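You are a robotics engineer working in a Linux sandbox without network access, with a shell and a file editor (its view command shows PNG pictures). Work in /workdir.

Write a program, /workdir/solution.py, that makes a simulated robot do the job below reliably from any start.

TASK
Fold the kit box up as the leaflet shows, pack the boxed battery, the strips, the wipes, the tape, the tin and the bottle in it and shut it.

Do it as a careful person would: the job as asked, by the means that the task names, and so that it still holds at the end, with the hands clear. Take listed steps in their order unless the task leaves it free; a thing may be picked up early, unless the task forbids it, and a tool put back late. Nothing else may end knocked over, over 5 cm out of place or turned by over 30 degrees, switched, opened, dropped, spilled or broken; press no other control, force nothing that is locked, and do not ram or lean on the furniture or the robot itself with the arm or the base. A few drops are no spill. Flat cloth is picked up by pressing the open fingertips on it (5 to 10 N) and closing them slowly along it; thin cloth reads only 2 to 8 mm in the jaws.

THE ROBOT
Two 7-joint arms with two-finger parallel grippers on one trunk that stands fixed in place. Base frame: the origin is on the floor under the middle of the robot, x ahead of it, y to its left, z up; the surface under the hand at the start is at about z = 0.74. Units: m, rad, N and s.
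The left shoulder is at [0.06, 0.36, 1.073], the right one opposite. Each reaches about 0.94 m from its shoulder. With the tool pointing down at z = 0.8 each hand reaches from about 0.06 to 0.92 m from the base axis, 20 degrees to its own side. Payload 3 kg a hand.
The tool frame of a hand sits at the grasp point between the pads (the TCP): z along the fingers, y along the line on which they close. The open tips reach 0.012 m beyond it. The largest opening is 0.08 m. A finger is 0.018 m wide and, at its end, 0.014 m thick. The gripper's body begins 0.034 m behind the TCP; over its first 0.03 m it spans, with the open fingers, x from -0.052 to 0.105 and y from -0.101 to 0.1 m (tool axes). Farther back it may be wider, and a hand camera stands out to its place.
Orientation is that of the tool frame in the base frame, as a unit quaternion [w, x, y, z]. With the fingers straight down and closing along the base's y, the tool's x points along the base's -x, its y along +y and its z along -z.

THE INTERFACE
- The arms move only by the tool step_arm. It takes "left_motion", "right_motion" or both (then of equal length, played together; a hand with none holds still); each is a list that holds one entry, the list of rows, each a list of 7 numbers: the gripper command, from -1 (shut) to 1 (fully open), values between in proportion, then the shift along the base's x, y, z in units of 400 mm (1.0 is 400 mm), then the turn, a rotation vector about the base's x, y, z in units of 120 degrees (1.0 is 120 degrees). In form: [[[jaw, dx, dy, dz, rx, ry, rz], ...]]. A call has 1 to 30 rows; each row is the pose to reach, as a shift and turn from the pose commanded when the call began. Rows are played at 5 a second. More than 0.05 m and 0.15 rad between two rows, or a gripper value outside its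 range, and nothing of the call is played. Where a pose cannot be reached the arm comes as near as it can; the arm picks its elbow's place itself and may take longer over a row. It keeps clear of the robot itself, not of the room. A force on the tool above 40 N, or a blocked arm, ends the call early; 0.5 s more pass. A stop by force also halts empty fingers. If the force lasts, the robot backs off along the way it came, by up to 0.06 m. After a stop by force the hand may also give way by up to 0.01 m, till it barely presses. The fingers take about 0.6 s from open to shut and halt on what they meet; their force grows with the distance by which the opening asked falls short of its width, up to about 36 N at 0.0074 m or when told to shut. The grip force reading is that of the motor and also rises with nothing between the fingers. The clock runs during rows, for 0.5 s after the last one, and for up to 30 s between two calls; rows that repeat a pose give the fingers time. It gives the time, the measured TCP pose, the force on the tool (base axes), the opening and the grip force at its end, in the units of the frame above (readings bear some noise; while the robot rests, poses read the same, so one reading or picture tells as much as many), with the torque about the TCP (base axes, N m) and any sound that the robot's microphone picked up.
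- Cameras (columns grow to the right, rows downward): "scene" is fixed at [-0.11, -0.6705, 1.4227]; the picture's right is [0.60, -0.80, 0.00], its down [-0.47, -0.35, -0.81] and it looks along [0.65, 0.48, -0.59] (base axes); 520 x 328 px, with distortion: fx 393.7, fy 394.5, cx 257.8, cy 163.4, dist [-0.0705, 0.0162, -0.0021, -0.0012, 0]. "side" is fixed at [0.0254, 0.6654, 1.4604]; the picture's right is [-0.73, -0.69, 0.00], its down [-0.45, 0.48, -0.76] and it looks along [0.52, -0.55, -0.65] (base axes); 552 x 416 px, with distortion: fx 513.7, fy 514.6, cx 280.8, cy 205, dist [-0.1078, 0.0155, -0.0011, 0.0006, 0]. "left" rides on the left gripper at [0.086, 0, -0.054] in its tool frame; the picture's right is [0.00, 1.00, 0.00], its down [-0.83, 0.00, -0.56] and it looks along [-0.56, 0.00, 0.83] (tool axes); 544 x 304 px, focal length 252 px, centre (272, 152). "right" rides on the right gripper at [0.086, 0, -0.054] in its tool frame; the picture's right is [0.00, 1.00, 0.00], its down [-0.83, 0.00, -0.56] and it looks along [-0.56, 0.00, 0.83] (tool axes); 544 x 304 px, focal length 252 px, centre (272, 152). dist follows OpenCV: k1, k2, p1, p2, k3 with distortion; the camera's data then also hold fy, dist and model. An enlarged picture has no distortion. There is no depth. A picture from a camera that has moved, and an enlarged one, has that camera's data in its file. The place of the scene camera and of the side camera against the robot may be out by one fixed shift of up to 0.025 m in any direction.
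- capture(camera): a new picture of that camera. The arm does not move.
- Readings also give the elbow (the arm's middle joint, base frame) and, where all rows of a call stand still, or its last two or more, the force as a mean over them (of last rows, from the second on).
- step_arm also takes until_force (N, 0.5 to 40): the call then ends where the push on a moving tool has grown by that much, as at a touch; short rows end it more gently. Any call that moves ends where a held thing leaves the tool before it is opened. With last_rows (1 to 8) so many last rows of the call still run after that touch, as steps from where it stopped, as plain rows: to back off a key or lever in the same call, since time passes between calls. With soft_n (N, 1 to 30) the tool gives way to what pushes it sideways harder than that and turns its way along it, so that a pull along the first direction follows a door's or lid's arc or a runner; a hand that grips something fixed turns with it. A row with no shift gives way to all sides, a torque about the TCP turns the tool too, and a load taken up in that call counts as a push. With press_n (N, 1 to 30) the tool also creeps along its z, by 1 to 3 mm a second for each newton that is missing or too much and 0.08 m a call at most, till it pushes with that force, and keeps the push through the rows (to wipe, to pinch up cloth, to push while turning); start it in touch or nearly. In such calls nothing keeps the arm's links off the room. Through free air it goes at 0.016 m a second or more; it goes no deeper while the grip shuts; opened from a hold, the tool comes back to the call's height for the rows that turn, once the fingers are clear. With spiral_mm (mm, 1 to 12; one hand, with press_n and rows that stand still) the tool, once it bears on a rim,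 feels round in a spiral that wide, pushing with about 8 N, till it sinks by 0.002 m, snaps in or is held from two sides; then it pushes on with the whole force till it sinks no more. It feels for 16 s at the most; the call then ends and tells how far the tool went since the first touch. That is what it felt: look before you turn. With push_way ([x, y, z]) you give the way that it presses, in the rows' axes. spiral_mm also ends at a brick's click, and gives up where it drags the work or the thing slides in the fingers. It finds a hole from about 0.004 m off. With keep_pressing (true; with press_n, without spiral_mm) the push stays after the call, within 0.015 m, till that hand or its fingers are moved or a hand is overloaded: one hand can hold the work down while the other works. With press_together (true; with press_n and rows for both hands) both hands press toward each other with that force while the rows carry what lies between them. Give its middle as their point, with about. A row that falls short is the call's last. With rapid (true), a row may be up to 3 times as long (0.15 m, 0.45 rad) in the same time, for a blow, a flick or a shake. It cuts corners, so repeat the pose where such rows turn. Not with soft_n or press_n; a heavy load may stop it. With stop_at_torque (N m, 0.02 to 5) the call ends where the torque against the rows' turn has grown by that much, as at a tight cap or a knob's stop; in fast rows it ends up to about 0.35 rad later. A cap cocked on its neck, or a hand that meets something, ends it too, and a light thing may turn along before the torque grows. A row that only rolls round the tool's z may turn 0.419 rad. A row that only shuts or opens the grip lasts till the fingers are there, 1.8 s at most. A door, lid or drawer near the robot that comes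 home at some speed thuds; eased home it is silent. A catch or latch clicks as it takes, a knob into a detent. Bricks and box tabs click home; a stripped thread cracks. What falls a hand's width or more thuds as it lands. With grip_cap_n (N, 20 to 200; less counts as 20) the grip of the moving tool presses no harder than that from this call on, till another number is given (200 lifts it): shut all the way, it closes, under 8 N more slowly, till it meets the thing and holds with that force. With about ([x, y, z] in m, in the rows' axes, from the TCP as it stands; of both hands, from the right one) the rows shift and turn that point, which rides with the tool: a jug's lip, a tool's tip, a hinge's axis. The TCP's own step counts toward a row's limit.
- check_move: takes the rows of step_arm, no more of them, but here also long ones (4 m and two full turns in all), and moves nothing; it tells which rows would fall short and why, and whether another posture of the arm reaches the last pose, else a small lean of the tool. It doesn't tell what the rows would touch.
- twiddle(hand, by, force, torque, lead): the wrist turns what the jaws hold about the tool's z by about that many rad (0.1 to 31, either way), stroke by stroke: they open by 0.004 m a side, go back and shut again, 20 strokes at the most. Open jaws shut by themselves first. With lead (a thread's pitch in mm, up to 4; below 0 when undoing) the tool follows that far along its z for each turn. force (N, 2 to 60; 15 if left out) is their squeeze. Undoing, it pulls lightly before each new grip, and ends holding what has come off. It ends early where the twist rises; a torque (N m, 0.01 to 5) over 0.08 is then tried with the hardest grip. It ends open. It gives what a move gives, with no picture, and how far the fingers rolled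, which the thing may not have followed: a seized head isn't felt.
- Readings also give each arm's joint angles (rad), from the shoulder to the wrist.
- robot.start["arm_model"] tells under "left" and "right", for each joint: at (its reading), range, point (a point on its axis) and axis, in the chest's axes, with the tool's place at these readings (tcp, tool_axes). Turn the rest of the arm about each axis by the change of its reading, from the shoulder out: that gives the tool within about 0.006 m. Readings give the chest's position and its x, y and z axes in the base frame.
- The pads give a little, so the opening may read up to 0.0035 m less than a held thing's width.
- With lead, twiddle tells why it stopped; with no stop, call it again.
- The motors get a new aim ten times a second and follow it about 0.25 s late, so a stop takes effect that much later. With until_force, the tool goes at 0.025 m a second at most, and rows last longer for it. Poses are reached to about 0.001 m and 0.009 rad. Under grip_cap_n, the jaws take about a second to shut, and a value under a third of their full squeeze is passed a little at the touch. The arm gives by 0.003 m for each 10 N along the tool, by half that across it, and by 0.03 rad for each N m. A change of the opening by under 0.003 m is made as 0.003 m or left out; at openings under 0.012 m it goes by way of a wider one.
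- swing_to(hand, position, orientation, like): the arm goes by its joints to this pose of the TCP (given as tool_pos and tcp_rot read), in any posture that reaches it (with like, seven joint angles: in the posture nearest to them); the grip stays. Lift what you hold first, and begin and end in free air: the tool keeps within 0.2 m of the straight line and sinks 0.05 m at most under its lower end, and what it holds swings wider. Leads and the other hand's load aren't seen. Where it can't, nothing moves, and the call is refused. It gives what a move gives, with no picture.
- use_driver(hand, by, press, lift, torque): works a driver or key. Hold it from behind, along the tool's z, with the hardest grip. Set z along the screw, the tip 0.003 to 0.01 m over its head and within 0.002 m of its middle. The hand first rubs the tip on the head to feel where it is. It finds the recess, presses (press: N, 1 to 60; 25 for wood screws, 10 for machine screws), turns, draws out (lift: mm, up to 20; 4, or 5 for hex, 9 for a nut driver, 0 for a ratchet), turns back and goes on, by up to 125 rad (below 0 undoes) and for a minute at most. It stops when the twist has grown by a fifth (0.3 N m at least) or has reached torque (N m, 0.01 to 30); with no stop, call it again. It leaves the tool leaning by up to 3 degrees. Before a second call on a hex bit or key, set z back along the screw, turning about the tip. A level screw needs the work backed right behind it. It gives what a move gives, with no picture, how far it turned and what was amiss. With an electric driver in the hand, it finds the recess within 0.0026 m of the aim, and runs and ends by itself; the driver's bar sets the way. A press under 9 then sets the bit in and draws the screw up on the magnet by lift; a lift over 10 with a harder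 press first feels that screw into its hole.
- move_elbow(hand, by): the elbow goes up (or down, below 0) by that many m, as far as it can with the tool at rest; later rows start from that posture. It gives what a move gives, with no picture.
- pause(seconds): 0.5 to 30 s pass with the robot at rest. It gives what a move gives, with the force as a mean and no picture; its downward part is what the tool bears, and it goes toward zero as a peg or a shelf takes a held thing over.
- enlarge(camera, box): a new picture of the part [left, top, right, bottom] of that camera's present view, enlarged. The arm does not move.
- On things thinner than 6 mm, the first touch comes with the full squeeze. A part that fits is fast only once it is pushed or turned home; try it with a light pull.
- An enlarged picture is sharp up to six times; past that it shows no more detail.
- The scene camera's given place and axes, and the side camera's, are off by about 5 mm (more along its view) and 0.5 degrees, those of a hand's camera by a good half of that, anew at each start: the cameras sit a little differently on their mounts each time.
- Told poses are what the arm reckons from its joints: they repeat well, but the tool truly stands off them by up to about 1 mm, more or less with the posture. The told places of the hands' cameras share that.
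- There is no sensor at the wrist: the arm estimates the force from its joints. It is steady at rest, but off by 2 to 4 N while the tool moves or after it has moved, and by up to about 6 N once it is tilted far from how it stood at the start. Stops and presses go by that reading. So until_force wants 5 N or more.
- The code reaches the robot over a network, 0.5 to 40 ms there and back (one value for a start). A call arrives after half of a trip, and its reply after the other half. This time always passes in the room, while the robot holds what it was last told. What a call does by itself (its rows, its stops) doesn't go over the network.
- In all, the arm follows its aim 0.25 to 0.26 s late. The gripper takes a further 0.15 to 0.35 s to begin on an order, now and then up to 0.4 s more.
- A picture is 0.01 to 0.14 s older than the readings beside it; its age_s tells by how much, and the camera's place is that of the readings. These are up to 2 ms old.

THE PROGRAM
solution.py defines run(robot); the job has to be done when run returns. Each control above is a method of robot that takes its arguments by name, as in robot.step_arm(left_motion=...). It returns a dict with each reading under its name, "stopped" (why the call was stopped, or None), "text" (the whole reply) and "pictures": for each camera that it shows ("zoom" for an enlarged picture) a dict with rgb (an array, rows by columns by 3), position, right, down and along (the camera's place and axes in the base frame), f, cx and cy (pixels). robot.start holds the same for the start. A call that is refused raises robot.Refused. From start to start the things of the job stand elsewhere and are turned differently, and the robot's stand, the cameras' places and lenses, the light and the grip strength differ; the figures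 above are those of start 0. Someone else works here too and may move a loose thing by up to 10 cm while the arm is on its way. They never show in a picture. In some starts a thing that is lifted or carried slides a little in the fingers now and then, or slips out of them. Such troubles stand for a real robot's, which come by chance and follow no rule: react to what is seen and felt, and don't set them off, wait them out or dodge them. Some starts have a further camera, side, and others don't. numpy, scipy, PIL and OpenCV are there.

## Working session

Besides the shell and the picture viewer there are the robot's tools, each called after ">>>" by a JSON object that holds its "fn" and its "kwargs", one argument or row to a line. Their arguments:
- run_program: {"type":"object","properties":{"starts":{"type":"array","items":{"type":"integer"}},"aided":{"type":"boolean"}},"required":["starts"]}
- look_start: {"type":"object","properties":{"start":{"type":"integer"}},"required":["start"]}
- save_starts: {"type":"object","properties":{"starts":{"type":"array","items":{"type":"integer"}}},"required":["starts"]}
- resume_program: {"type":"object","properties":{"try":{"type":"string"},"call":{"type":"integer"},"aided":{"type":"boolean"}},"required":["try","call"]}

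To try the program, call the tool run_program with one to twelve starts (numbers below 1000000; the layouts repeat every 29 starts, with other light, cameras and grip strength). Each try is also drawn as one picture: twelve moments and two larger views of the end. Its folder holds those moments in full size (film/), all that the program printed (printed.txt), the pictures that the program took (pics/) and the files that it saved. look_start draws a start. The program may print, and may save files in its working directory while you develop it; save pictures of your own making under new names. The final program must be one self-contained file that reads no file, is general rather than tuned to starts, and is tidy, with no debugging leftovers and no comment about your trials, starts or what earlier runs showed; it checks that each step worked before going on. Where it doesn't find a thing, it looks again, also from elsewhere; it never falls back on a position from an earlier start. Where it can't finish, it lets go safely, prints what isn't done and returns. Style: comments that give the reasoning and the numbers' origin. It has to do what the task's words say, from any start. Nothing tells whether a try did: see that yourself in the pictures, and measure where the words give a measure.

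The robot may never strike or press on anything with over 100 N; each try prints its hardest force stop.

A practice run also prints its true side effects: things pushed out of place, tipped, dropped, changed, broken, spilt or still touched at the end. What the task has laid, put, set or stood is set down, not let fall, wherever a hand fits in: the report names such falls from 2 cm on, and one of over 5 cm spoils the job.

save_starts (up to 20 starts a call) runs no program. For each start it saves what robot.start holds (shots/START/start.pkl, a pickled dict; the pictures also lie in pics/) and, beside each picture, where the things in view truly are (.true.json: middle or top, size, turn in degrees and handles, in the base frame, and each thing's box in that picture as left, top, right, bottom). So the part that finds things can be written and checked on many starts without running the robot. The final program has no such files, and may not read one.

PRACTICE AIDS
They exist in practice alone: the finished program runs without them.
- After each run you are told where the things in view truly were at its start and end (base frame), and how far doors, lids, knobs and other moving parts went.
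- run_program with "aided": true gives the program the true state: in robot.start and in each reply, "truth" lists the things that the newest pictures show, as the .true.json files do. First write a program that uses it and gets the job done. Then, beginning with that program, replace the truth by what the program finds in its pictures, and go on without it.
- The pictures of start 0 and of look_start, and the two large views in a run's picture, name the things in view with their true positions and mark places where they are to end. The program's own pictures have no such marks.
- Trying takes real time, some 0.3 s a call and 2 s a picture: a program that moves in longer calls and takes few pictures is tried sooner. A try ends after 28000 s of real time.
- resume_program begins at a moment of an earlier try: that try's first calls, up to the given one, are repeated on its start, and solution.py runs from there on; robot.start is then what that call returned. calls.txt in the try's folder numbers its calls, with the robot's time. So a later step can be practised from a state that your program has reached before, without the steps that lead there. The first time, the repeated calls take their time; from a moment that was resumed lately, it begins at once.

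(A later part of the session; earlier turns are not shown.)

>>> {"fn": "run_program", "kwargs": {
  "starts": [1001,1002,1003,1004,1005,1006,1007,1008,1009,1010,1011,1012]
}}

```text
start 1001: the program ran to its end; ended at 896 s after 474 calls; force stops 1, the hardest at 40 N; side effects: none; picture: runs/082_start1001/film.png
truly, at the start (base frame, m): kit box middle [0.5, -0.026, 0.741], turned 166.0 degrees; boxed battery middle [0.379, 0.337, 0.748], turned -161.0 degrees; kit box inside top [0.5, -0.027, 0.743], turned 166.0 degrees; strips middle [0.614, -0.402, 0.748], turned 168.0 degrees; wipes middle [0.56, 0.228, 0.749], turned -9.0 degrees; tape middle [0.387, -0.454, 0.75], turned 77.0 degrees; tin middle [0.445, 0.24, 0.749], turned -26.0 degrees; bottle middle [0.45, -0.582, 0.749], turned -73.0 degrees; box leaflet middle [0.788, 0.008, 0.873], turned -91.0 degrees; kit box left front ear middle [0.656, 0.053, 0.741], turned to -0.0 degrees (shut 90.0, open 0.0); kit box inner wall middle [0.542, 0.14, 0.741], turned to -0.0 degrees (shut 90.0, open 0.0); kit box wall top middle [0.535, 0.113, 0.741], turned to -0.0 degrees (shut 90.0, open 0.0); kit box left lid wing middle [0.562, -0.275, 0.741], turned to 0.0 degrees (shut 90.0, open 0.0); kit box front wall middle [0.528, 0.085, 0.741], turned to -0.0 degrees (shut 90.0, open 0.0); kit box lid flap middle [0.419, -0.343, 0.741], turned to 0.0 degrees (shut 90.0, open 0.0); kit box lid middle [0.445, -0.242, 0.741], turned to 0.0 degrees (shut 90.0, open 0.0)
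truly, at the end (base frame, m): kit box middle [0.466, -0.022, 0.741], turned -172.0 degrees; boxed battery middle [0.502, 0.009, 0.751], turned -172.0 degrees; kit box inside top [0.467, -0.024, 0.743], turned -172.0 degrees; strips middle [0.476, -0.063, 0.751], turned -83.0 degrees; tape middle [0.408, 0.017, 0.753], turned 174.0 degrees; tin middle [0.42, -0.083, 0.752], turned -108.0 degrees; bottle middle [0.531, -0.054, 0.752], turned 97.0 degrees; kit box wall top middle [0.455, 0.063, 0.791], turned to 91.4 degrees (shut 90.0, open 0.0); kit box lid flap middle [0.456, 0.055, 0.771], turned to 87.5 degrees (shut 90.0, open 0.0); kit box front wall middle [0.455, 0.066, 0.767], turned to 89.4 degrees (shut 90.0, open 0.0); kit box inner wall middle [0.456, 0.059, 0.767], turned to 87.8 degrees (shut 90.0, open 0.0); kit box right lid wing middle [0.365, -0.039, 0.772], turned to 89.0 degrees (shut 90.0, open 0.0); kit box lid middle [0.467, -0.029, 0.791], turned to 92.2 degrees (shut 90.0, open 0.0); kit box right side middle [0.361, -0.036, 0.767], turned to 89.4 degrees (shut 90.0, open 0.0); kit box back wall middle [0.478, -0.112, 0.767], turned to 87.8 degrees (shut 90.0, open 0.0); kit box left front ear middle [0.532, 0.073, 0.767], turned to 89.6 degrees (shut 90.0, open 0.0)
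truly, parts that move: kit box left front ear turns from 90 (shut) to 0 (open) degrees: -0 at the start, -19.1 to 150.1 on the way, 89.6 at the end; kit box inner wall turns from 90 (shut) to 0 (open) degrees: -0 at the start, -1.5 to 106 on the way, 87.8 at the end; kit box wall top turns from 90 (shut) to 0 (open) degrees: -0 at the start, -0.3 to 98 on the way, 91.4 at the end; kit box left lid wing turns from 90 (shut) to 0 (open) degrees: 0 at the start, 0 to 159.9 on the way, 94 at the end; kit box front wall turns from 90 (shut) to 0 (open) degrees: -0 at the start, -2.1 to 91.1 on the way, 89.4 at the end; kit box lid flap turns from 90 (shut) to 0 (open) degrees: 0 at the start, 0 to 127.6 on the way, 87.5 at the end; kit box lid turns from 90 (shut) to 0 (open) degrees: 0 at the start, -0.7 to 92.2 on the way, 92.2 at the end; kit box right lid wing turns from 90 (shut) to 0 (open) degrees: 0 at the start, -0.1 to 163.4 on the way, 89 at the end

start 1002: the program ran to its end; ended at 950 s after 512 calls; force stops 0; side effects: none; picture: runs/082_start1002/film.png
truly, at the start (base frame, m): kit box middle [0.593, 0.012, 0.741], turned 180.0 degrees; boxed battery middle [0.48, 0.324, 0.748], turned 20.0 degrees; kit box inside top [0.593, 0.011, 0.743], turned 180.0 degrees; strips middle [0.586, -0.398, 0.748], turned 163.0 degrees; wipes middle [0.604, 0.345, 0.749], turned -67.0 degrees; tape middle [0.477, -0.376, 0.75], turned -120.0 degrees; tin middle [0.77, 0.323, 0.749], turned 167.0 degrees; bottle middle [0.746, -0.332, 0.749], turned 89.0 degrees; kit box lid flap middle [0.591, -0.315, 0.741], turned to 0.0 degrees (shut 90.0, open 0.0); kit box lid middle [0.592, -0.211, 0.741], turned to 0.0 degrees (shut 90.0,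 open 0.0); kit box right lid wing middle [0.47, -0.213, 0.741], turned to 0.0 degrees (shut 90.0, open 0.0); kit box inner wall middle [0.594, 0.183, 0.741], turned to -0.0 degrees (shut 90.0, open 0.0); kit box back wall middle [0.592, -0.102, 0.741], turned to -0.0 degrees (shut 90.0, open 0.0); kit box left lid wing middle [0.713, -0.215, 0.741], turned to 0.0 degrees (shut 90.0, open 0.0); kit box wall top middle [0.594, 0.155, 0.741], turned to -0.0 degrees (shut 90.0, open 0.0); kit box right back ear middle [0.461, -0.101, 0.741], turned to 0.0 degrees (shut 90.0, open 0.0)
truly, at the end (base frame, m): kit box middle [0.516, 0.049, 0.741], turned -179.0 degrees; boxed battery middle [0.552, 0.077, 0.751], turned 1.0 degrees; kit box inside top [0.516, 0.048, 0.743], turned -179.0 degrees; strips middle [0.521, 0.008, 0.751], turned -88.0 degrees; wipes middle [0.464, 0.043, 0.752], turned 2.0 degrees; tape middle [0.461, 0.095, 0.753], turned -28.0 degrees; tin middle [0.461, -0.009, 0.752], turned 78.0 degrees; kit box wall top middle [0.513, 0.135, 0.792], turned to 90.0 degrees (shut 90.0, open 0.0); kit box right front ear middle [0.436, 0.133, 0.767], turned to 89.6 degrees (shut 90.0, open 0.0); kit box lid flap middle [0.514, 0.127, 0.771], turned to 87.6 degrees (shut 90.0, open 0.0); kit box right lid wing middle [0.413, 0.043, 0.772], turned to 87.9 degrees (shut 90.0, open 0.0); kit box front wall middle [0.513, 0.139, 0.767], turned to 89.4 degrees (shut 90.0, open 0.0); kit box inner wall middle [0.513, 0.131, 0.767], turned to 89.2 degrees (shut 90.0, open 0.0); kit box right side middle [0.409, 0.047, 0.767], turned to 89.4 degrees (shut 90.0, open 0.0); kit box lid middle [0.516, 0.042, 0.792], turned to 92.1 degrees (shut 90.0, open 0.0); kit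 box right back ear middle [0.439, -0.037, 0.767], turned to 92.0 degrees (shut 90.0, open 0.0)
truly, parts that move: kit box lid flap turns from 90 (shut) to 0 (open) degrees: 0 at the start, 0 to 127 on the way, 87.6 at the end; kit box lid turns from 90 (shut) to 0 (open) degrees: 0 at the start, -0.7 to 92.1 on the way, 92.1 at the end; kit box right lid wing turns from 90 (shut) to 0 (open) degrees: 0 at the start, -0.1 to 161.8 on the way, 87.9 at the end; kit box inner wall turns from 90 (shut) to 0 (open) degrees: -0 at the start, -3 to 111.3 on the way, 89.2 at the end; kit box back wall turns from 90 (shut) to 0 (open) degrees: -0 at the start, -0.5 to 90.7 on the way, 87.8 at the end; kit box left lid wing turns from 90 (shut) to 0 (open) degrees: 0 at the start, -0.1 to 159.9 on the way, 94 at the end; kit box wall top turns from 90 (shut) to 0 (open) degrees: -0 at the start, -0.2 to 97.6 on the way, 90 at the end; kit box right back ear turns from 90 (shut) to 0 (open) degrees: 0 at the start, -21 to 159.2 on the way, 92 at the end
tin, attempt 1: the tin is not between the fingers

start 1003: the program ran to its end; ended at 903 s after 485 calls; force stops 0; side effects: none; picture: runs/082_start1003/film.png
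truly, at the start (base frame, m): kit box middle [0.572, -0.02, 0.741], turned -154.0 degrees; boxed battery middle [0.485, 0.414, 0.748], turned -77.0 degrees; kit box inside top [0.572, -0.022, 0.743], turned -154.0 degrees; strips middle [0.617, -0.448, 0.748], turned -88.0 degrees; wipes middle [0.542, 0.275, 0.749], turned -88.0 degrees; tape middle [0.511, -0.484, 0.75], turned -149.0 degrees; tin middle [0.7, 0.37, 0.749], turned 148.0 degrees; bottle middle [0.862, -0.392, 0.749], turned 41.0 degrees; kit box right lid wing middle [0.56, -0.277, 0.741], turned to 0.0 degrees (shut 90.0, open 0.0); kit box left front ear middle [0.641, 0.14, 0.741], turned to -0.0 degrees (shut 90.0, open 0.0); kit box right back ear middle [0.502, -0.18, 0.741], turned to 0.0 degrees (shut 90.0, open 0.0); kit box lid middle [0.668, -0.222, 0.741], turned to 0.0 degrees (shut 90.0, open 0.0); kit box inner wall middle [0.498, 0.133, 0.741], turned to -0.0 degrees (shut 90.0, open 0.0); kit box wall top middle [0.51, 0.108, 0.741], turned to -0.0 degrees (shut 90.0, open 0.0); kit box lid flap middle [0.713, -0.316, 0.741], turned to 0.0 degrees (shut 90.0, open 0.0); kit box front wall middle [0.522, 0.083, 0.741], turned to -0.0 degrees (shut 90.0, open 0.0)
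truly, at the end (base frame, m): kit box middle [0.506, 0.041, 0.741], turned -175.0 degrees; boxed battery middle [0.543, 0.07, 0.751], turned 5.0 degrees; kit box inside top [0.506, 0.04, 0.743], turned -175.0 degrees; strips middle [0.514, 0.002, 0.751], turned 94.0 degrees; wipes middle [0.454, 0.032, 0.752], turned 5.0 degrees; tape middle [0.45, 0.084, 0.753], turned -54.0 degrees; bottle middle [0.569, 0.008, 0.752], turned 95.0 degrees; kit box wall top middle [0.499, 0.127, 0.792], turned to 89.6 degrees (shut 90.0, open 0.0); kit box right front ear middle [0.422, 0.121, 0.767], turned to 89.6 degrees (shut 90.0, open 0.0); kit box lid flap middle [0.5, 0.119, 0.772], turned to 87.8 degrees (shut 90.0, open 0.0); kit box front wall middle [0.499, 0.13, 0.767], turned to 89.4 degrees (shut 90.0, open 0.0); kit box inner wall middle [0.499, 0.123, 0.767], turned to 89.6 degrees (shut 90.0, open 0.0); kit box right lid wing middle [0.404, 0.03, 0.773], turned to 87.8 degrees (shut 90.0, open 0.0); kit box lid middle [0.506, 0.034, 0.792], turned to 91.8 degrees (shut 90.0, open 0.0); kit box right side middle [0.399, 0.033, 0.767], turned to 89.2 degrees (shut 90.0, open 0.0); kit box right back ear middle [0.434, -0.05, 0.767], turned to 91.2 degrees (shut 90.0, open 0.0)
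truly, parts that move: kit box right lid wing turns from 90 (shut) to 0 (open) degrees: 0 at the start, 0 to 162.3 on the way, 87.8 at the end; kit box left front ear turns from 90 (shut) to 0 (open) degrees: -0 at the start, -24.6 to 150.1 on the way, 89.6 at the end; kit box right back ear turns from 90 (shut) to 0 (open) degrees: 0 at the start, -37.9 to 158.9 on the way, 91.2 at the end; kit box lid turns from 90 (shut) to 0 (open) degrees: 0 at the start, -0.7 to 91.8 on the way, 91.8 at the end; kit box inner wall turns from 90 (shut) to 0 (open) degrees: -0 at the start, -1.1 to 109.2 on the way, 89.6 at the end; kit box wall top turns from 90 (shut) to 0 (open) degrees: -0 at the start, -0.3 to 97.8 on the way, 89.6 at the end; kit box lid flap turns from 90 (shut) to 0 (open) degrees: 0 at the start, 0 to 126.1 on the way, 87.8 at the end; kit box front wall turns from 90 (shut) to 0 (open) degrees: -0 at the start, -0.9 to 91.4 on the way, 89.4 at the end

start 1004: the program ran to its end; ended at 954 s after 517 calls; force stops 1, the hardest at 40 N; side effects: none; picture: runs/082_start1004/film.png
truly, at the start (base frame, m): kit box middle [0.449, 0.016, 0.741], turned 174.0 degrees; boxed battery middle [0.364, 0.314, 0.748], turned 171.0 degrees; kit box inside top [0.449, 0.014, 0.743], turned 174.0 degrees; strips middle [0.695, -0.348, 0.748], turned 64.0 degrees; wipes middle [0.497, 0.313, 0.749], turned -29.0 degrees; tape middle [0.602, -0.372, 0.75], turned -111.0 degrees; tin middle [0.602, 0.235, 0.749], turned 112.0 degrees; bottle middle [0.31, -0.384, 0.749], turned 39.0 degrees; kit box left front ear middle [0.592, 0.116, 0.741], turned to -0.0 degrees (shut 90.0, open 0.0); kit box inner wall middle [0.467, 0.185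, 0.741], turned to -0.0 degrees (shut 90.0, open 0.0); kit box wall top middle [0.464, 0.158, 0.741], turned to -0.0 degrees (shut 90.0, open 0.0); kit box front wall middle [0.461, 0.129, 0.741], turned to -0.0 degrees (shut 90.0, open 0.0); kit box left lid wing middle [0.545, -0.222, 0.741], turned to 0.0 degrees (shut 90.0, open 0.0); kit box lid middle [0.425, -0.206, 0.741], turned to 0.0 degrees (shut 90.0, open 0.0); kit box left side middle [0.58, 0.002, 0.741], turned to 0.0 degrees (shut 90.0, open 0.0); kit box lid flap middle [0.414, -0.31, 0.741], turned to 0.0 degrees (shut 90.0, open 0.0)
truly, at the end (base frame, m): kit box middle [0.456, 0.048, 0.741], turned -176.0 degrees; boxed battery middle [0.492, 0.078, 0.751], turned -176.0 degrees; kit box inside top [0.456, 0.046, 0.743], turned -176.0 degrees; wipes middle [0.404, 0.039, 0.752], turned 4.0 degrees; tin middle [0.405, -0.012, 0.752], turned 12.0 degrees; bottle middle [0.518, 0.013, 0.752], turned 95.0 degrees; kit box wall top middle [0.449, 0.133, 0.792], turned to 88.9 degrees (shut 90.0, open 0.0); kit box right front ear middle [0.372, 0.127, 0.767], turned to 89.6 degrees (shut 90.0, open 0.0); kit box lid flap middle [0.45, 0.125, 0.77], turned to 87.5 degrees (shut 90.0, open 0.0); kit box right lid wing middle [0.354, 0.036, 0.772], turned to 88.6 degrees (shut 90.0, open 0.0); kit box front wall middle [0.449, 0.137, 0.767], turned to 89.4 degrees (shut 90.0, open 0.0); kit box inner wall middle [0.449, 0.13, 0.767], turned to 90.3 degrees (shut 90.0, open 0.0); kit box right side middle [0.349, 0.039, 0.767], turned to 89.3 degrees (shut 90.0, open 0.0); kit box lid middle [0.456, 0.041, 0.791], turned to 92.3 degrees (shut 90.0, open 0.0); kit box right back ear middle [0.384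, -0.042, 0.767], turned to 93.2 degrees (shut 90.0, open 0.0); kit box back wall middle [0.463, -0.042, 0.767], turned to 88.0 degrees (shut 90.0, open 0.0)
truly, parts that move: kit box left front ear turns from 90 (shut) to 0 (open) degrees: -0 at the start, -22.9 to 150.5 on the way, 89.6 at the end; kit box inner wall turns from 90 (shut) to 0 (open) degrees: -0 at the start, -3 to 107.4 on the way, 90.3 at the end; kit box wall top turns from 90 (shut) to 0 (open) degrees: -0 at the start, -0.3 to 97.9 on the way, 88.9 at the end; kit box front wall turns from 90 (shut) to 0 (open) degrees: -0 at the start, -0.8 to 91.3 on the way, 89.4 at the end; kit box left lid wing turns from 90 (shut) to 0 (open) degrees: 0 at the start, 0 to 159.7 on the way, 94 at the end; kit box lid turns from 90 (shut) to 0 (open) degrees: 0 at the start, -0.7 to 92.3 on the way, 92.3 at the end; kit box left side turns from 90 (shut) to 0 (open) degrees: 0 at the start, 0 to 144.5 on the way, 89.3 at the end; kit box lid flap turns from 90 (shut) to 0 (open) degrees: 0 at the start, 0 to 125.5 on the way, 87.5 at the end

start 1005: the program ran to its end; ended at 936 s after 514 calls; force stops 0; side effects: none; picture: runs/082_start1005/film.png
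truly, at the start (base frame, m): kit box middle [0.551, 0.086, 0.741], turned -167.0 degrees; boxed battery middle [0.523, 0.422, 0.748], turned 29.0 degrees; kit box inside top [0.551, 0.085, 0.743], turned -167.0 degrees; strips middle [0.524, -0.382, 0.748], turned -125.0 degrees; wipes middle [0.676, 0.393, 0.749], turned -82.0 degrees; tape middle [0.519, -0.493, 0.75], turned 114.0 degrees; tin middle [0.387, 0.369, 0.749], turned -28.0 degrees; bottle middle [0.709, -0.324, 0.749], turned 89.0 degrees; kit box right lid wing middle [0.484, -0.162, 0.741], turned to 0.0 degrees (shut 90.0, open 0.0); kit box lid flap middle [0.626, -0.233, 0.741], turned to 0.0 degrees (shut 90.0, open 0.0); kit box lid middle [0.602, -0.131, 0.741], turned to 0.0 degrees (shut 90.0, open 0.0); kit box right back ear middle [0.449, -0.055, 0.741], turned to 0.0 degrees (shut 90.0, open 0.0); kit box back wall middle [0.577, -0.025, 0.741], turned to -0.0 degrees (shut 90.0, open 0.0); kit box left lid wing middle [0.721, -0.107, 0.741], turned to 0.0 degrees (shut 90.0, open 0.0); kit box left front ear middle [0.652, 0.228, 0.741], turned to -0.0 degrees (shut 90.0, open 0.0); kit box wall top middle [0.518, 0.225, 0.741], turned to -0.0 degrees (shut 90.0, open 0.0)
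truly, at the end (base frame, m): kit box middle [0.504, 0.048, 0.741], turned -179.0 degrees; boxed battery middle [0.543, 0.075, 0.751], turned 1.0 degrees; kit box inside top [0.505, 0.046, 0.743], turned -179.0 degrees; strips middle [0.509, 0.009, 0.751], turned -88.0 degrees; tape middle [0.45, 0.094, 0.753], turned -154.0 degrees; tin middle [0.452, -0.01, 0.752], turned -117.0 degrees; bottle middle [0.565, 0.014, 0.752], turned -90.0 degrees; kit box wall top middle [0.502, 0.134, 0.792], turned to 89.6 degrees (shut 90.0, open 0.0); kit box right front ear middle [0.425, 0.132, 0.767], turned to 89.6 degrees (shut 90.0, open 0.0); kit box lid flap middle [0.502, 0.126, 0.774], turned to 88.3 degrees (shut 90.0, open 0.0); kit box right lid wing middle [0.402, 0.042, 0.773], turned to 87.8 degrees (shut 90.0, open 0.0); kit box front wall middle [0.502, 0.137, 0.767], turned to 89.4 degrees (shut 90.0, open 0.0); kit box inner wall middle [0.502, 0.13, 0.767], turned to 89.6 degrees (shut 90.0, open 0.0); kit box lid middle [0.505, 0.041, 0.793], turned to 91.3 degrees (shut 90.0, open 0.0); kit box right side middle [0.398, 0.045, 0.767], turned to 89.4 degrees (shut 90.0, open 0.0); kit box right back ear middle [0.428, -0.038, 0.767], turned to 92.4 degrees (shut 90.0, open 0.0)
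truly, parts that move: kit box right lid wing turns from 90 (shut) to 0 (open) degrees: 0 at the start, -0.1 to 162.3 on the way, 87.8 at the end; kit box lid flap turns from 90 (shut) to 0 (open) degrees: 0 at the start, 0 to 127.5 on the way, 88.3 at the end; kit box lid turns from 90 (shut) to 0 (open) degrees: 0 at the start, -1 to 91.3 on the way, 91.3 at the end; kit box right back ear turns from 90 (shut) to 0 (open) degrees: 0 at the start, -32.1 to 158.9 on the way, 92.4 at the end; kit box back wall turns from 90 (shut) to 0 (open) degrees: -0 at the start, -0.3 to 90.6 on the way, 87.8 at the end; kit box left lid wing turns from 90 (shut) to 0 (open) degrees: 0 at the start, 0 to 159.3 on the way, 93.6 at the end; kit box left front ear turns from 90 (shut) to 0 (open) degrees: -0 at the start, -20.2 to 150.8 on the way, 89.6 at the end; kit box wall top turns from 90 (shut) to 0 (open) degrees: -0 at the start, -0.3 to 97.5 on the way, 89.6 at the end

start 1006: the program ran to its end; ended at 926 s after 500 calls; force stops 0; side effects: none; picture: runs/082_start1006/film.png
truly, at the start (base frame, m): kit box middle [0.523, 0.017, 0.741], turned -171.0 degrees; boxed battery middle [0.409, 0.316, 0.748], turned 124.0 degrees; kit box inside top [0.523, 0.015, 0.743], turned -171.0 degrees; strips middle [0.534, -0.42, 0.748], turned 76.0 degrees; wipes middle [0.623, 0.318, 0.749], turned 34.0 degrees; tape middle [0.384, -0.314, 0.75], turned -172.0 degrees; tin middle [0.521, 0.334, 0.749], turned 56.0 degrees; bottle middle [0.439, -0.364, 0.749], turned 90.0 degrees; kit box lid flap middle [0.574, -0.307, 0.741], turned to 0.0 degrees (shut 90.0, open 0.0); kit box lid middle [0.558, -0.204, 0.741], turned to 0.0 degrees (shut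 90.0, open 0.0); kit box right lid wing middle [0.439, -0.226, 0.741], turned to 0.0 degrees (shut 90.0, open 0.0); kit box inner wall middle [0.496, 0.185, 0.741], turned to -0.0 degrees (shut 90.0, open 0.0); kit box wall top middle [0.501, 0.158, 0.741], turned to -0.0 degrees (shut 90.0, open 0.0); kit box front wall middle [0.505, 0.13, 0.741], turned to -0.0 degrees (shut 90.0, open 0.0); kit box left lid wing middle [0.679, -0.188, 0.741], turned to 0.0 degrees (shut 90.0, open 0.0); kit box back wall middle [0.541, -0.096, 0.741], turned to -0.0 degrees (shut 90.0, open 0.0)
truly, at the end (base frame, m): kit box middle [0.512, 0.044, 0.741], turned -178.0 degrees; boxed battery middle [0.552, 0.071, 0.751], turned -179.0 degrees; kit box inside top [0.512, 0.043, 0.743], turned -178.0 degrees; strips middle [0.518, 0.004, 0.751], turned 92.0 degrees; wipes middle [0.46, 0.037, 0.752], turned 2.0 degrees; tape middle [0.456, 0.09, 0.753], turned -95.0 degrees; tin middle [0.459, -0.016, 0.752], turned -32.0 degrees; bottle middle [0.573, 0.008, 0.752], turned -89.0 degrees; kit box wall top middle [0.509, 0.13, 0.792], turned to 89.8 degrees (shut 90.0, open 0.0); kit box right front ear middle [0.432, 0.128, 0.767], turned to 89.6 degrees (shut 90.0, open 0.0); kit box lid flap middle [0.51, 0.122, 0.772], turned to 87.8 degrees (shut 90.0, open 0.0); kit box right lid wing middle [0.409, 0.038, 0.772], turned to 88.0 degrees (shut 90.0, open 0.0); kit box front wall middle [0.509, 0.134, 0.767], turned to 89.4 degrees (shut 90.0, open 0.0); kit box inner wall middle [0.51, 0.126, 0.767], turned to 89.3 degrees (shut 90.0, open 0.0); kit box lid middle [0.512, 0.037, 0.792], turned to 91.9 degrees (shut 90.0, open 0.0); kit box right side middle [0.405, 0.041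, 0.767], turned to 89.3 degrees (shut 90.0, open 0.0)
truly, parts that move: kit box lid flap turns from 90 (shut) to 0 (open) degrees: 0 at the start, 0 to 128.9 on the way, 87.8 at the end; kit box lid turns from 90 (shut) to 0 (open) degrees: 0 at the start, -0.1 to 91.9 on the way, 91.9 at the end; kit box right lid wing turns from 90 (shut) to 0 (open) degrees: 0 at the start, 0 to 162.5 on the way, 88 at the end; kit box inner wall turns from 90 (shut) to 0 (open) degrees: -0 at the start, -2.9 to 104.1 on the way, 89.3 at the end; kit box wall top turns from 90 (shut) to 0 (open) degrees: -0 at the start, -0 to 98.1 on the way, 89.8 at the end; kit box front wall turns from 90 (shut) to 0 (open) degrees: -0 at the start, -2.8 to 91.8 on the way, 89.4 at the end; kit box left lid wing turns from 90 (shut) to 0 (open) degrees: 0 at the start, 0 to 160 on the way, 94.2 at the end; kit box back wall turns from 90 (shut) to 0 (open) degrees: -0 at the start, -1.3 to 90.7 on the way, 87.8 at the end

start 1007: the program ran to its end; ended at 926 s after 499 calls; force stops 0; side effects: none; picture: runs/082_start1007/film.png
truly, at the start (base frame, m): kit box middle [0.62, -0.004, 0.741], turned -161.0 degrees; boxed battery middle [0.462, 0.497, 0.748], turned -86.0 degrees; kit box inside top [0.62, -0.006, 0.743], turned -161.0 degrees; strips middle [0.452, -0.364, 0.748], turned 74.0 degrees; wipes middle [0.754, 0.346, 0.749], turned 163.0 degrees; tape middle [0.669, -0.462, 0.75], turned 81.0 degrees; tin middle [0.573, 0.367, 0.749], turned -37.0 degrees; bottle middle [0.481, -0.251, 0.749], turned -62.0 degrees; kit box right lid wing middle [0.579, -0.258, 0.741], turned to 0.0 degrees (shut 90.0, open 0.0); kit box right back ear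 middle [0.533, -0.155, 0.741], turned to 0.0 degrees (shut 90.0, open 0.0); kit box lid middle [0.693, -0.215, 0.741], turned to 0.0 degrees (shut 90.0, open 0.0); kit box back wall middle [0.657, -0.112, 0.741], turned to -0.0 degrees (shut 90.0, open 0.0); kit box lid flap middle [0.727, -0.314, 0.741], turned to 0.0 degrees (shut 90.0, open 0.0); kit box right side middle [0.495, -0.047, 0.741], turned to 0.0 degrees (shut 90.0, open 0.0); kit box inner wall middle [0.564, 0.157, 0.741], turned to -0.0 degrees (shut 90.0, open 0.0); kit box wall top middle [0.573, 0.131, 0.741], turned to -0.0 degrees (shut 90.0, open 0.0)
truly, at the end (base frame, m): kit box middle [0.563, 0.121, 0.741], turned -169.0 degrees; boxed battery middle [0.594, 0.154, 0.751], turned 11.0 degrees; kit box inside top [0.564, 0.119, 0.743], turned -169.0 degrees; strips middle [0.576, 0.082, 0.751], turned 101.0 degrees; wipes middle [0.514, 0.107, 0.752], turned -169.0 degrees; tape middle [0.501, 0.156, 0.753], turned -178.0 degrees; tin middle [0.52, 0.054, 0.752], turned -117.0 degrees; bottle middle [0.629, 0.095, 0.752], turned 101.0 degrees; kit box wall top middle [0.547, 0.206, 0.792], turned to 89.3 degrees (shut 90.0, open 0.0); kit box right front ear middle [0.471, 0.191, 0.767], turned to 89.6 degrees (shut 90.0, open 0.0); kit box lid flap middle [0.549, 0.198, 0.772], turned to 88.0 degrees (shut 90.0, open 0.0); kit box right lid wing middle [0.463, 0.099, 0.773], turned to 88.8 degrees (shut 90.0, open 0.0); kit box front wall middle [0.547, 0.209, 0.767], turned to 89.4 degrees (shut 90.0, open 0.0); kit box inner wall middle [0.548, 0.202, 0.767], turned to 89.9 degrees (shut 90.0, open 0.0); kit box lid middle [0.565, 0.114, 0.792], turned to 91.6 degrees (shut 90.0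, open 0.0); kit box right side middle [0.459, 0.101, 0.767], turned to 89.3 degrees (shut 90.0, open 0.0)
truly, parts that move: kit box right lid wing turns from 90 (shut) to 0 (open) degrees: 0 at the start, 0 to 163.6 on the way, 88.8 at the end; kit box right back ear turns from 90 (shut) to 0 (open) degrees: 0 at the start, -40.6 to 159.4 on the way, 92.4 at the end; kit box lid turns from 90 (shut) to 0 (open) degrees: 0 at the start, -0.9 to 91.6 on the way, 91.6 at the end; kit box back wall turns from 90 (shut) to 0 (open) degrees: -0 at the start, -0.4 to 90.6 on the way, 87.8 at the end; kit box lid flap turns from 90 (shut) to 0 (open) degrees: 0 at the start, 0 to 129 on the way, 88 at the end; kit box right side turns from 90 (shut) to 0 (open) degrees: 0 at the start, -0.1 to 149.8 on the way, 89.3 at the end; kit box inner wall turns from 90 (shut) to 0 (open) degrees: -0 at the start, -2.6 to 105.3 on the way, 89.9 at the end; kit box wall top turns from 90 (shut) to 0 (open) degrees: -0 at the start, -0.2 to 97.2 on the way, 89.3 at the end

start 1008: the program ran to its end; ended at 958 s after 529 calls; force stops 0; side effects: none; picture: runs/082_start1008/film.png
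truly, at the start (base frame, m): kit box middle [0.55, 0.13, 0.741], turned 142.0 degrees; boxed battery middle [0.643, 0.358, 0.748], turned -24.0 degrees; kit box inside top [0.549, 0.129, 0.743], turned 142.0 degrees; strips middle [0.551, -0.255, 0.748], turned -170.0 degrees; wipes middle [0.849, 0.234, 0.749], turned 141.0 degrees; tape middle [0.504, -0.382, 0.75], turned -46.0 degrees; tin middle [0.811, 0.398, 0.749], turned 88.0 degrees; bottle middle [0.473, -0.239, 0.749], turned -91.0 degrees; kit box left lid wing middle [0.506, -0.123, 0.741], turned to 0.0 degrees (shut 90.0, open 0.0); kit box left back ear middle [0.584, -0.04, 0.741], turned to 0.0 degrees (shut 90.0, open 0.0); kit box lid middle [0.413, -0.046, 0.741], turned to 0.0 degrees (shut 90.0, open 0.0); kit box lid flap middle [0.348, -0.129, 0.741], turned to 0.0 degrees (shut 90.0, open 0.0); kit box back wall middle [0.48, 0.04, 0.741], turned to -0.0 degrees (shut 90.0, open 0.0); kit box left side middle [0.654, 0.049, 0.741], turned to 0.0 degrees (shut 90.0, open 0.0); kit box right front ear middle [0.517, 0.302, 0.741], turned to 0.0 degrees (shut 90.0, open 0.0); kit box wall top middle [0.637, 0.243, 0.741], turned to -0.0 degrees (shut 90.0, open 0.0)
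truly, at the end (base frame, m): kit box middle [0.512, 0.131, 0.741], turned 176.0 degrees; kit box inside top [0.512, 0.129, 0.743], turned 176.0 degrees; wipes middle [0.46, 0.128, 0.752], turned 176.0 degrees; tin middle [0.455, 0.077, 0.752], turned -6.0 degrees; kit box wall top middle [0.518, 0.217, 0.792], turned to 89.9 degrees (shut 90.0, open 0.0); kit box right front ear middle [0.441, 0.222, 0.767], turned to 89.6 degrees (shut 90.0, open 0.0); kit box lid flap middle [0.518, 0.209, 0.771], turned to 87.6 degrees (shut 90.0, open 0.0); kit box front wall middle [0.518, 0.22, 0.767], turned to 89.4 degrees (shut 90.0, open 0.0); kit box right lid wing middle [0.41, 0.135, 0.772], turned to 89.0 degrees (shut 90.0, open 0.0); kit box inner wall middle [0.518, 0.213, 0.767], turned to 89.2 degrees (shut 90.0, open 0.0); kit box lid middle [0.512, 0.124, 0.792], turned to 92.0 degrees (shut 90.0, open 0.0); kit box right side middle [0.405, 0.138, 0.767], turned to 89.3 degrees (shut 90.0, open 0.0); kit box right back ear middle [0.427, 0.052, 0.767], turned to 91.7 degrees (shut 90.0, open 0.0); kit box back wall middle [0.506, 0.041, 0.767], turned to 87.7 degrees (shut 90.0, open 0.0); kit box left front ear middle [0.595, 0.211, 0.767], turned to 89.6 degrees (shut 90.0, open 0.0); kit box left lid wing middle [0.612, 0.12, 0.772], turned to 94.0 degrees (shut 90.0, open 0.0)
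truly, parts that move: kit box left lid wing turns from 90 (shut) to 0 (open) degrees: 0 at the start, 0 to 160.1 on the way, 94 at the end; kit box left back ear turns from 90 (shut) to 0 (open) degrees: 0 at the start, -7.9 to 155.3 on the way, 91.1 at the end; kit box lid turns from 90 (shut) to 0 (open) degrees: 0 at the start, -0.9 to 92 on the way, 92 at the end; kit box lid flap turns from 90 (shut) to 0 (open) degrees: 0 at the start, 0 to 128.2 on the way, 87.6 at the end; kit box back wall turns from 90 (shut) to 0 (open) degrees: -0 at the start, -0.5 to 90.7 on the way, 87.7 at the end; kit box left side turns from 90 (shut) to 0 (open) degrees: 0 at the start, 0 to 144 on the way, 89.3 at the end; kit box right front ear turns from 90 (shut) to 0 (open) degrees: 0 at the start, -41.9 to 150.6 on the way, 89.6 at the end; kit box wall top turns from 90 (shut) to 0 (open) degrees: -0 at the start, -0.3 to 97.7 on the way, 89.9 at the end

start 1009: the program ran to its end; ended at 877 s after 475 calls; force stops 0; side effects: none; picture: runs/082_start1009/film.png
truly, at the start (base frame, m): kit box middle [0.485, 0.023, 0.741], turned 159.0 degrees; boxed battery middle [0.574, 0.259, 0.748], turned 175.0 degrees; kit box inside top [0.485, 0.022, 0.743], turned 159.0 degrees; strips middle [0.489, -0.477, 0.748], turned -64.0 degrees; wipes middle [0.554, 0.381, 0.749], turned 107.0 degrees; tape middle [0.358, -0.352, 0.75], turned -18.0 degrees; tin middle [0.339, 0.232, 0.749], turned -165.0 degrees; bottle middle [0.615, -0.427, 0.749], turned 113.0 degrees; kit box left lid wing middle [0.517, -0.232, 0.741], turned to 0.0 degrees (shut 90.0, open 0.0); kit box left back ear middle [0.567, -0.13, 0.741], turned to 0.0 degrees (shut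 90.0, open 0.0); kit box lid middle [0.405, -0.185, 0.741], turned to 0.0 degrees (shut 90.0, open 0.0); kit box lid flap middle [0.367, -0.283, 0.741], turned to 0.0 degrees (shut 90.0, open 0.0); kit box right front ear middle [0.404, 0.178, 0.741], turned to -0.0 degrees (shut 90.0, open 0.0); kit box back wall middle [0.444, -0.083, 0.741], turned to -0.0 degrees (shut 90.0, open 0.0); kit box inner wall middle [0.547, 0.182, 0.741], turned to -0.0 degrees (shut 90.0, open 0.0); kit box wall top middle [0.537, 0.156, 0.741], turned to -0.0 degrees (shut 90.0, open 0.0)
truly, at the end (base frame, m): kit box middle [0.473, 0.024, 0.741], turned -175.0 degrees; boxed battery middle [0.51, 0.053, 0.751], turned -176.0 degrees; kit box inside top [0.474, 0.023, 0.743], turned -175.0 degrees; strips middle [0.482, -0.015, 0.751], turned 94.0 degrees; wipes middle [0.421, 0.015, 0.752], turned -175.0 degrees; tape middle [0.415, 0.067, 0.753], turned 61.0 degrees; tin middle [0.423, -0.036, 0.752], turned 107.0 degrees; bottle middle [0.536, -0.01, 0.752], turned -86.0 degrees; kit box wall top middle [0.467, 0.11, 0.792], turned to 89.4 degrees (shut 90.0, open 0.0); kit box right front ear middle [0.389, 0.104, 0.767], turned to 89.6 degrees (shut 90.0, open 0.0); kit box lid flap middle [0.467, 0.102, 0.773], turned to 88.0 degrees (shut 90.0, open 0.0); kit box right lid wing middle [0.372, 0.013, 0.773], turned to 89.5 degrees (shut 90.0, open 0.0); kit box front wall middle [0.466, 0.113, 0.767], turned to 89.4 degrees (shut 90.0, open 0.0); kit box inner wall middle [0.467, 0.106, 0.767], turned to 89.8 degrees (shut 90.0, open 0.0); kit box lid middle [0.474, 0.017, 0.793], turned to 91.6 degrees (shut 90.0, open 0.0); kit box right side middle [0.367, 0.016,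 0.767], turned to 89.2 degrees (shut 90.0, open 0.0)
truly, parts that move: kit box left lid wing turns from 90 (shut) to 0 (open) degrees: 0 at the start, -0.1 to 160.2 on the way, 94.3 at the end; kit box left back ear turns from 90 (shut) to 0 (open) degrees: 0 at the start, -8.1 to 157.2 on the way, 91.5 at the end; kit box lid turns from 90 (shut) to 0 (open) degrees: 0 at the start, -0.2 to 91.6 on the way, 91.6 at the end; kit box lid flap turns from 90 (shut) to 0 (open) degrees: 0 at the start, 0 to 126.6 on the way, 88 at the end; kit box right front ear turns from 90 (shut) to 0 (open) degrees: -0 at the start, -38.5 to 150.5 on the way, 89.6 at the end; kit box back wall turns from 90 (shut) to 0 (open) degrees: -0 at the start, -0.3 to 90.6 on the way, 87.6 at the end; kit box inner wall turns from 90 (shut) to 0 (open) degrees: -0 at the start, -1.6 to 106.2 on the way, 89.8 at the end; kit box wall top turns from 90 (shut) to 0 (open) degrees: -0 at the start, -0.3 to 97.7 on the way, 89.4 at the end

start 1010: the program ran to its end; ended at 1044 s after 565 calls; force stops 1, the hardest at 40 N; side effects: none; picture: runs/082_start1010/film.png
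truly, at the start (base frame, m): kit box middle [0.54, -0.055, 0.741], turned 178.0 degrees; boxed battery middle [0.885, 0.107, 0.748], turned 117.0 degrees; kit box inside top [0.54, -0.057, 0.743], turned 178.0 degrees; strips middle [0.638, -0.566, 0.748], turned -31.0 degrees; wipes middle [0.61, 0.209, 0.749], turned 32.0 degrees; tape middle [0.536, -0.47, 0.75], turned 71.0 degrees; tin middle [0.479, 0.349, 0.749], turned 94.0 degrees; bottle middle [0.418, -0.393, 0.749], turned -64.0 degrees; kit box lid flap middle [0.526, -0.383, 0.741], turned to 0.0 degrees (shut 90.0, open 0.0); kit box inner wall middle [0.547, 0.115, 0.741], turned to -0.0 degrees (shut 90.0, open 0.0); kit box lid middle [0.531, -0.278, 0.741], turned to 0.0 degrees (shut 90.0, open 0.0); kit box right lid wing middle [0.409, -0.277, 0.741], turned to 0.0 degrees (shut 90.0, open 0.0); kit box wall top middle [0.546, 0.087, 0.741], turned to -0.0 degrees (shut 90.0, open 0.0); kit box front wall middle [0.545, 0.059, 0.741], turned to -0.0 degrees (shut 90.0, open 0.0); kit box left front ear middle [0.676, 0.054, 0.741], turned to -0.0 degrees (shut 90.0, open 0.0); kit box left lid wing middle [0.652, -0.287, 0.741], turned to 0.0 degrees (shut 90.0, open 0.0)
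truly, at the end (base frame, m): kit box middle [0.519, 0.048, 0.741], turned -179.0 degrees; boxed battery middle [0.555, 0.077, 0.751], turned -179.0 degrees; kit box inside top [0.519, 0.046, 0.743], turned -179.0 degrees; strips middle [0.523, 0.007, 0.751], turned 92.0 degrees; wipes middle [0.465, 0.043, 0.752], turned 2.0 degrees; tape middle [0.462, 0.096, 0.753], turned 164.0 degrees; tin middle [0.464, -0.011, 0.752], turned 5.0 degrees; bottle middle [0.578, 0.013, 0.752], turned -88.0 degrees; kit box wall top middle [0.517, 0.134, 0.792], turned to 89.1 degrees (shut 90.0, open 0.0); kit box right front ear middle [0.44, 0.132, 0.767], turned to 89.6 degrees (shut 90.0, open 0.0); kit box lid flap middle [0.517, 0.126, 0.772], turned to 87.9 degrees (shut 90.0, open 0.0); kit box right lid wing middle [0.416, 0.043, 0.773], turned to 87.8 degrees (shut 90.0, open 0.0); kit box front wall middle [0.517, 0.137, 0.767], turned to 89.4 degrees (shut 90.0, open 0.0); kit box inner wall middle [0.517, 0.13, 0.767], turned to 90.1 degrees (shut 90.0, open 0.0); kit box right side middle [0.412, 0.046, 0.767], turned to 89.3 degrees (shut 90.0, open 0.0); kit box lid middle [0.519, 0.041, 0.792], turned to 91.8 degrees (shut 90.0, open 0.0)
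truly, parts that move: kit box lid flap turns from 90 (shut) to 0 (open) degrees: 0 at the start, 0 to 127.9 on the way, 87.9 at the end; kit box inner wall turns from 90 (shut) to 0 (open) degrees: -0 at the start, -3 to 110.1 on the way, 90.1 at the end; kit box lid turns from 90 (shut) to 0 (open) degrees: 0 at the start, -0.9 to 91.8 on the way, 91.8 at the end; kit box right lid wing turns from 90 (shut) to 0 (open) degrees: 0 at the start, -0.2 to 163.3 on the way, 87.8 at the end; kit box wall top turns from 90 (shut) to 0 (open) degrees: -0 at the start, -0.2 to 97.8 on the way, 89.1 at the end; kit box front wall turns from 90 (shut) to 0 (open) degrees: -0 at the start, -3 to 91.7 on the way, 89.4 at the end; kit box left front ear turns from 90 (shut) to 0 (open) degrees: -0 at the start, -24.4 to 151 on the way, 89.6 at the end; kit box left lid wing turns from 90 (shut) to 0 (open) degrees: 0 at the start, -0.1 to 159.8 on the way, 94 at the end
wipes, attempt 1: the wipes is not between the fingers

start 1011: the program ran to its end; ended at 891 s after 473 calls; force stops 1, the hardest at 40 N; side effects: none; picture: runs/082_start1011/film.png
truly, at the start (base frame, m): kit box middle [0.512, 0.007, 0.741], turned -175.0 degrees; boxed battery middle [0.358, 0.357, 0.748], turned -61.0 degrees; kit box inside top [0.512, 0.005, 0.743], turned -175.0 degrees; strips middle [0.551, -0.423, 0.748], turned 120.0 degrees; wipes middle [0.648, 0.294, 0.749], turned 49.0 degrees; tape middle [0.397, -0.51, 0.75], turned -51.0 degrees; tin middle [0.496, 0.251, 0.749], turned 1.0 degrees; bottle middle [0.361, -0.371, 0.749], turned 123.0 degrees; kit box lid flap middle [0.54, -0.32, 0.741], turned to 0.0 degrees (shut 90.0, open 0.0);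 kit box lid middle [0.531, -0.216, 0.741], turned to 0.0 degrees (shut 90.0, open 0.0); kit box right lid wing middle [0.41, -0.229, 0.741], turned to 0.0 degrees (shut 90.0, open 0.0); kit box left lid wing middle [0.652, -0.209, 0.741], turned to 0.0 degrees (shut 90.0, open 0.0); kit box inner wall middle [0.497, 0.177, 0.741], turned to -0.0 degrees (shut 90.0, open 0.0); kit box wall top middle [0.5, 0.149, 0.741], turned to -0.0 degrees (shut 90.0, open 0.0); kit box front wall middle [0.502, 0.121, 0.741], turned to -0.0 degrees (shut 90.0, open 0.0); kit box back wall middle [0.522, -0.107, 0.741], turned to -0.0 degrees (shut 90.0, open 0.0)
truly, at the end (base frame, m): kit box middle [0.483, -0.004, 0.741], turned -169.0 degrees; boxed battery middle [0.517, 0.029, 0.751], turned 10.0 degrees; kit box inside top [0.483, -0.005, 0.743], turned -169.0 degrees; strips middle [0.495, -0.041, 0.751], turned -79.0 degrees; wipes middle [0.434, -0.018, 0.752], turned 11.0 degrees; tape middle [0.423, 0.032, 0.753], turned 50.0 degrees; tin middle [0.44, -0.066, 0.752], turned -77.0 degrees; bottle middle [0.549, -0.028, 0.752], turned -80.0 degrees; kit box wall top middle [0.467, 0.081, 0.792], turned to 89.9 degrees (shut 90.0, open 0.0); kit box right front ear middle [0.391, 0.067, 0.767], turned to 89.6 degrees (shut 90.0, open 0.0); kit box lid flap middle [0.469, 0.073, 0.772], turned to 87.9 degrees (shut 90.0, open 0.0); kit box front wall middle [0.467, 0.084, 0.767], turned to 89.4 degrees (shut 90.0, open 0.0); kit box right lid wing middle [0.383, -0.026, 0.773], turned to 89.7 degrees (shut 90.0, open 0.0); kit box inner wall middle [0.468, 0.077, 0.767], turned to 89.3 degrees (shut 90.0, open 0.0); kit box lid middle [0.484, -0.01, 0.792], turned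 to 91.8 degrees (shut 90.0, open 0.0); kit box right side middle [0.378, -0.023, 0.767], turned to 89.3 degrees (shut 90.0, open 0.0)
truly, parts that move: kit box lid flap turns from 90 (shut) to 0 (open) degrees: 0 at the start, 0 to 127.9 on the way, 87.9 at the end; kit box lid turns from 90 (shut) to 0 (open) degrees: 0 at the start, -0.2 to 91.8 on the way, 91.8 at the end; kit box right lid wing turns from 90 (shut) to 0 (open) degrees: 0 at the start, 0 to 165 on the way, 89.7 at the end; kit box left lid wing turns from 90 (shut) to 0 (open) degrees: 0 at the start, 0 to 160 on the way, 94.2 at the end; kit box inner wall turns from 90 (shut) to 0 (open) degrees: -0 at the start, -0.8 to 106.7 on the way, 89.3 at the end; kit box wall top turns from 90 (shut) to 0 (open) degrees: -0 at the start, -0.3 to 97.9 on the way, 89.9 at the end; kit box front wall turns from 90 (shut) to 0 (open) degrees: -0 at the start, -0.1 to 90.9 on the way, 89.4 at the end; kit box back wall turns from 90 (shut) to 0 (open) degrees: -0 at the start, -0.3 to 90.6 on the way, 87.8 at the end

start 1012: the program ran to its end; ended at 959 s after 514 calls; force stops 0; side effects: kit remover was dropped, not set down; bottle was let fall 5 cm into its place; picture: runs/082_start1012/film.png
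truly, at the start (base frame, m): kit box middle [0.502, -0.076, 0.741], turned -176.0 degrees; boxed battery middle [0.571, 0.306, 0.748], turned 74.0 degrees; kit box inside top [0.502, -0.078, 0.743], turned -176.0 degrees; strips middle [0.83, -0.331, 0.748], turned 58.0 degrees; wipes middle [0.688, 0.237, 0.749], turned 156.0 degrees; tape middle [0.623, -0.463, 0.75], turned 175.0 degrees; tin middle [0.68, 0.347, 0.749], turned 101.0 degrees; bottle middle [0.502, -0.599, 0.749], turned -96.0 degrees; kit box lid middle [0.519, -0.299, 0.741], turned to 0.0 degrees (shut 90.0, open 0.0); kit box left front ear middle [0.624, 0.049, 0.741], turned to -0.0 degrees (shut 90.0, open 0.0); kit box lid flap middle [0.528, -0.403, 0.741], turned to 0.0 degrees (shut 90.0, open 0.0); kit box left lid wing middle [0.641, -0.292, 0.741], turned to 0.0 degrees (shut 90.0, open 0.0); kit box inner wall middle [0.489, 0.094, 0.741], turned to -0.0 degrees (shut 90.0, open 0.0); kit box wall top middle [0.491, 0.066, 0.741], turned to -0.0 degrees (shut 90.0, open 0.0); kit box front wall middle [0.493, 0.038, 0.741], turned to -0.0 degrees (shut 90.0, open 0.0); kit box right lid wing middle [0.399, -0.311, 0.741], turned to 0.0 degrees (shut 90.0, open 0.0)
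truly, at the end (base frame, m): kit box middle [0.515, 0.035, 0.741], turned -175.0 degrees; boxed battery middle [0.552, 0.064, 0.751], turned 6.0 degrees; kit box inside top [0.515, 0.034, 0.743], turned -175.0 degrees; strips middle [0.523, -0.003, 0.751], turned 95.0 degrees; wipes middle [0.464, 0.025, 0.752], turned -175.0 degrees; tape middle [0.458, 0.078, 0.753], turned -91.0 degrees; tin middle [0.465, -0.027, 0.752], turned 16.0 degrees; bottle middle [0.576, 0.002, 0.752], turned -85.0 degrees; kit box wall top middle [0.507, 0.121, 0.792], turned to 89.7 degrees (shut 90.0, open 0.0); kit box right front ear middle [0.43, 0.114, 0.767], turned to 89.6 degrees (shut 90.0, open 0.0); kit box lid flap middle [0.508, 0.113, 0.772], turned to 87.8 degrees (shut 90.0, open 0.0); kit box front wall middle [0.507, 0.124, 0.767], turned to 89.4 degrees (shut 90.0, open 0.0); kit box right lid wing middle [0.413, 0.023, 0.773], turned to 87.8 degrees (shut 90.0, open 0.0); kit box inner wall middle [0.507, 0.117, 0.767], turned to 89.5 degrees (shut 90.0, open 0.0); kit box lid middle [0.515, 0.028, 0.792], turned to 91.8 degrees (shut 90.0, open 0.0); kit box right side middle [0.408, 0.026, 0.767], turned to 89.3 degrees (shut 90.0, open 0.0)
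truly, parts that move: kit box lid turns from 90 (shut) to 0 (open) degrees: 0 at the start, -0.9 to 91.8 on the way, 91.8 at the end; kit box left front ear turns from 90 (shut) to 0 (open) degrees: -0 at the start, -22.3 to 150.6 on the way, 89.6 at the end; kit box lid flap turns from 90 (shut) to 0 (open) degrees: 0 at the start, 0 to 128.4 on the way, 87.8 at the end; kit box left lid wing turns from 90 (shut) to 0 (open) degrees: 0 at the start, 0 to 159.9 on the way, 94.1 at the end; kit box inner wall turns from 90 (shut) to 0 (open) degrees: -0 at the start, -3 to 108.8 on the way, 89.5 at the end; kit box wall top turns from 90 (shut) to 0 (open) degrees: -0 at the start, -0.1 to 97.7 on the way, 89.7 at the end; kit box front wall turns from 90 (shut) to 0 (open) degrees: -0 at the start, -1.5 to 91.5 on the way, 89.4 at the end; kit box right lid wing turns from 90 (shut) to 0 (open) degrees: 0 at the start, 0 to 163.5 on the way, 87.8 at the end
bottle, attempt 1: stopped in row 11 (right hand): the held thing left the tool; the commanded pose is now the measured one
```

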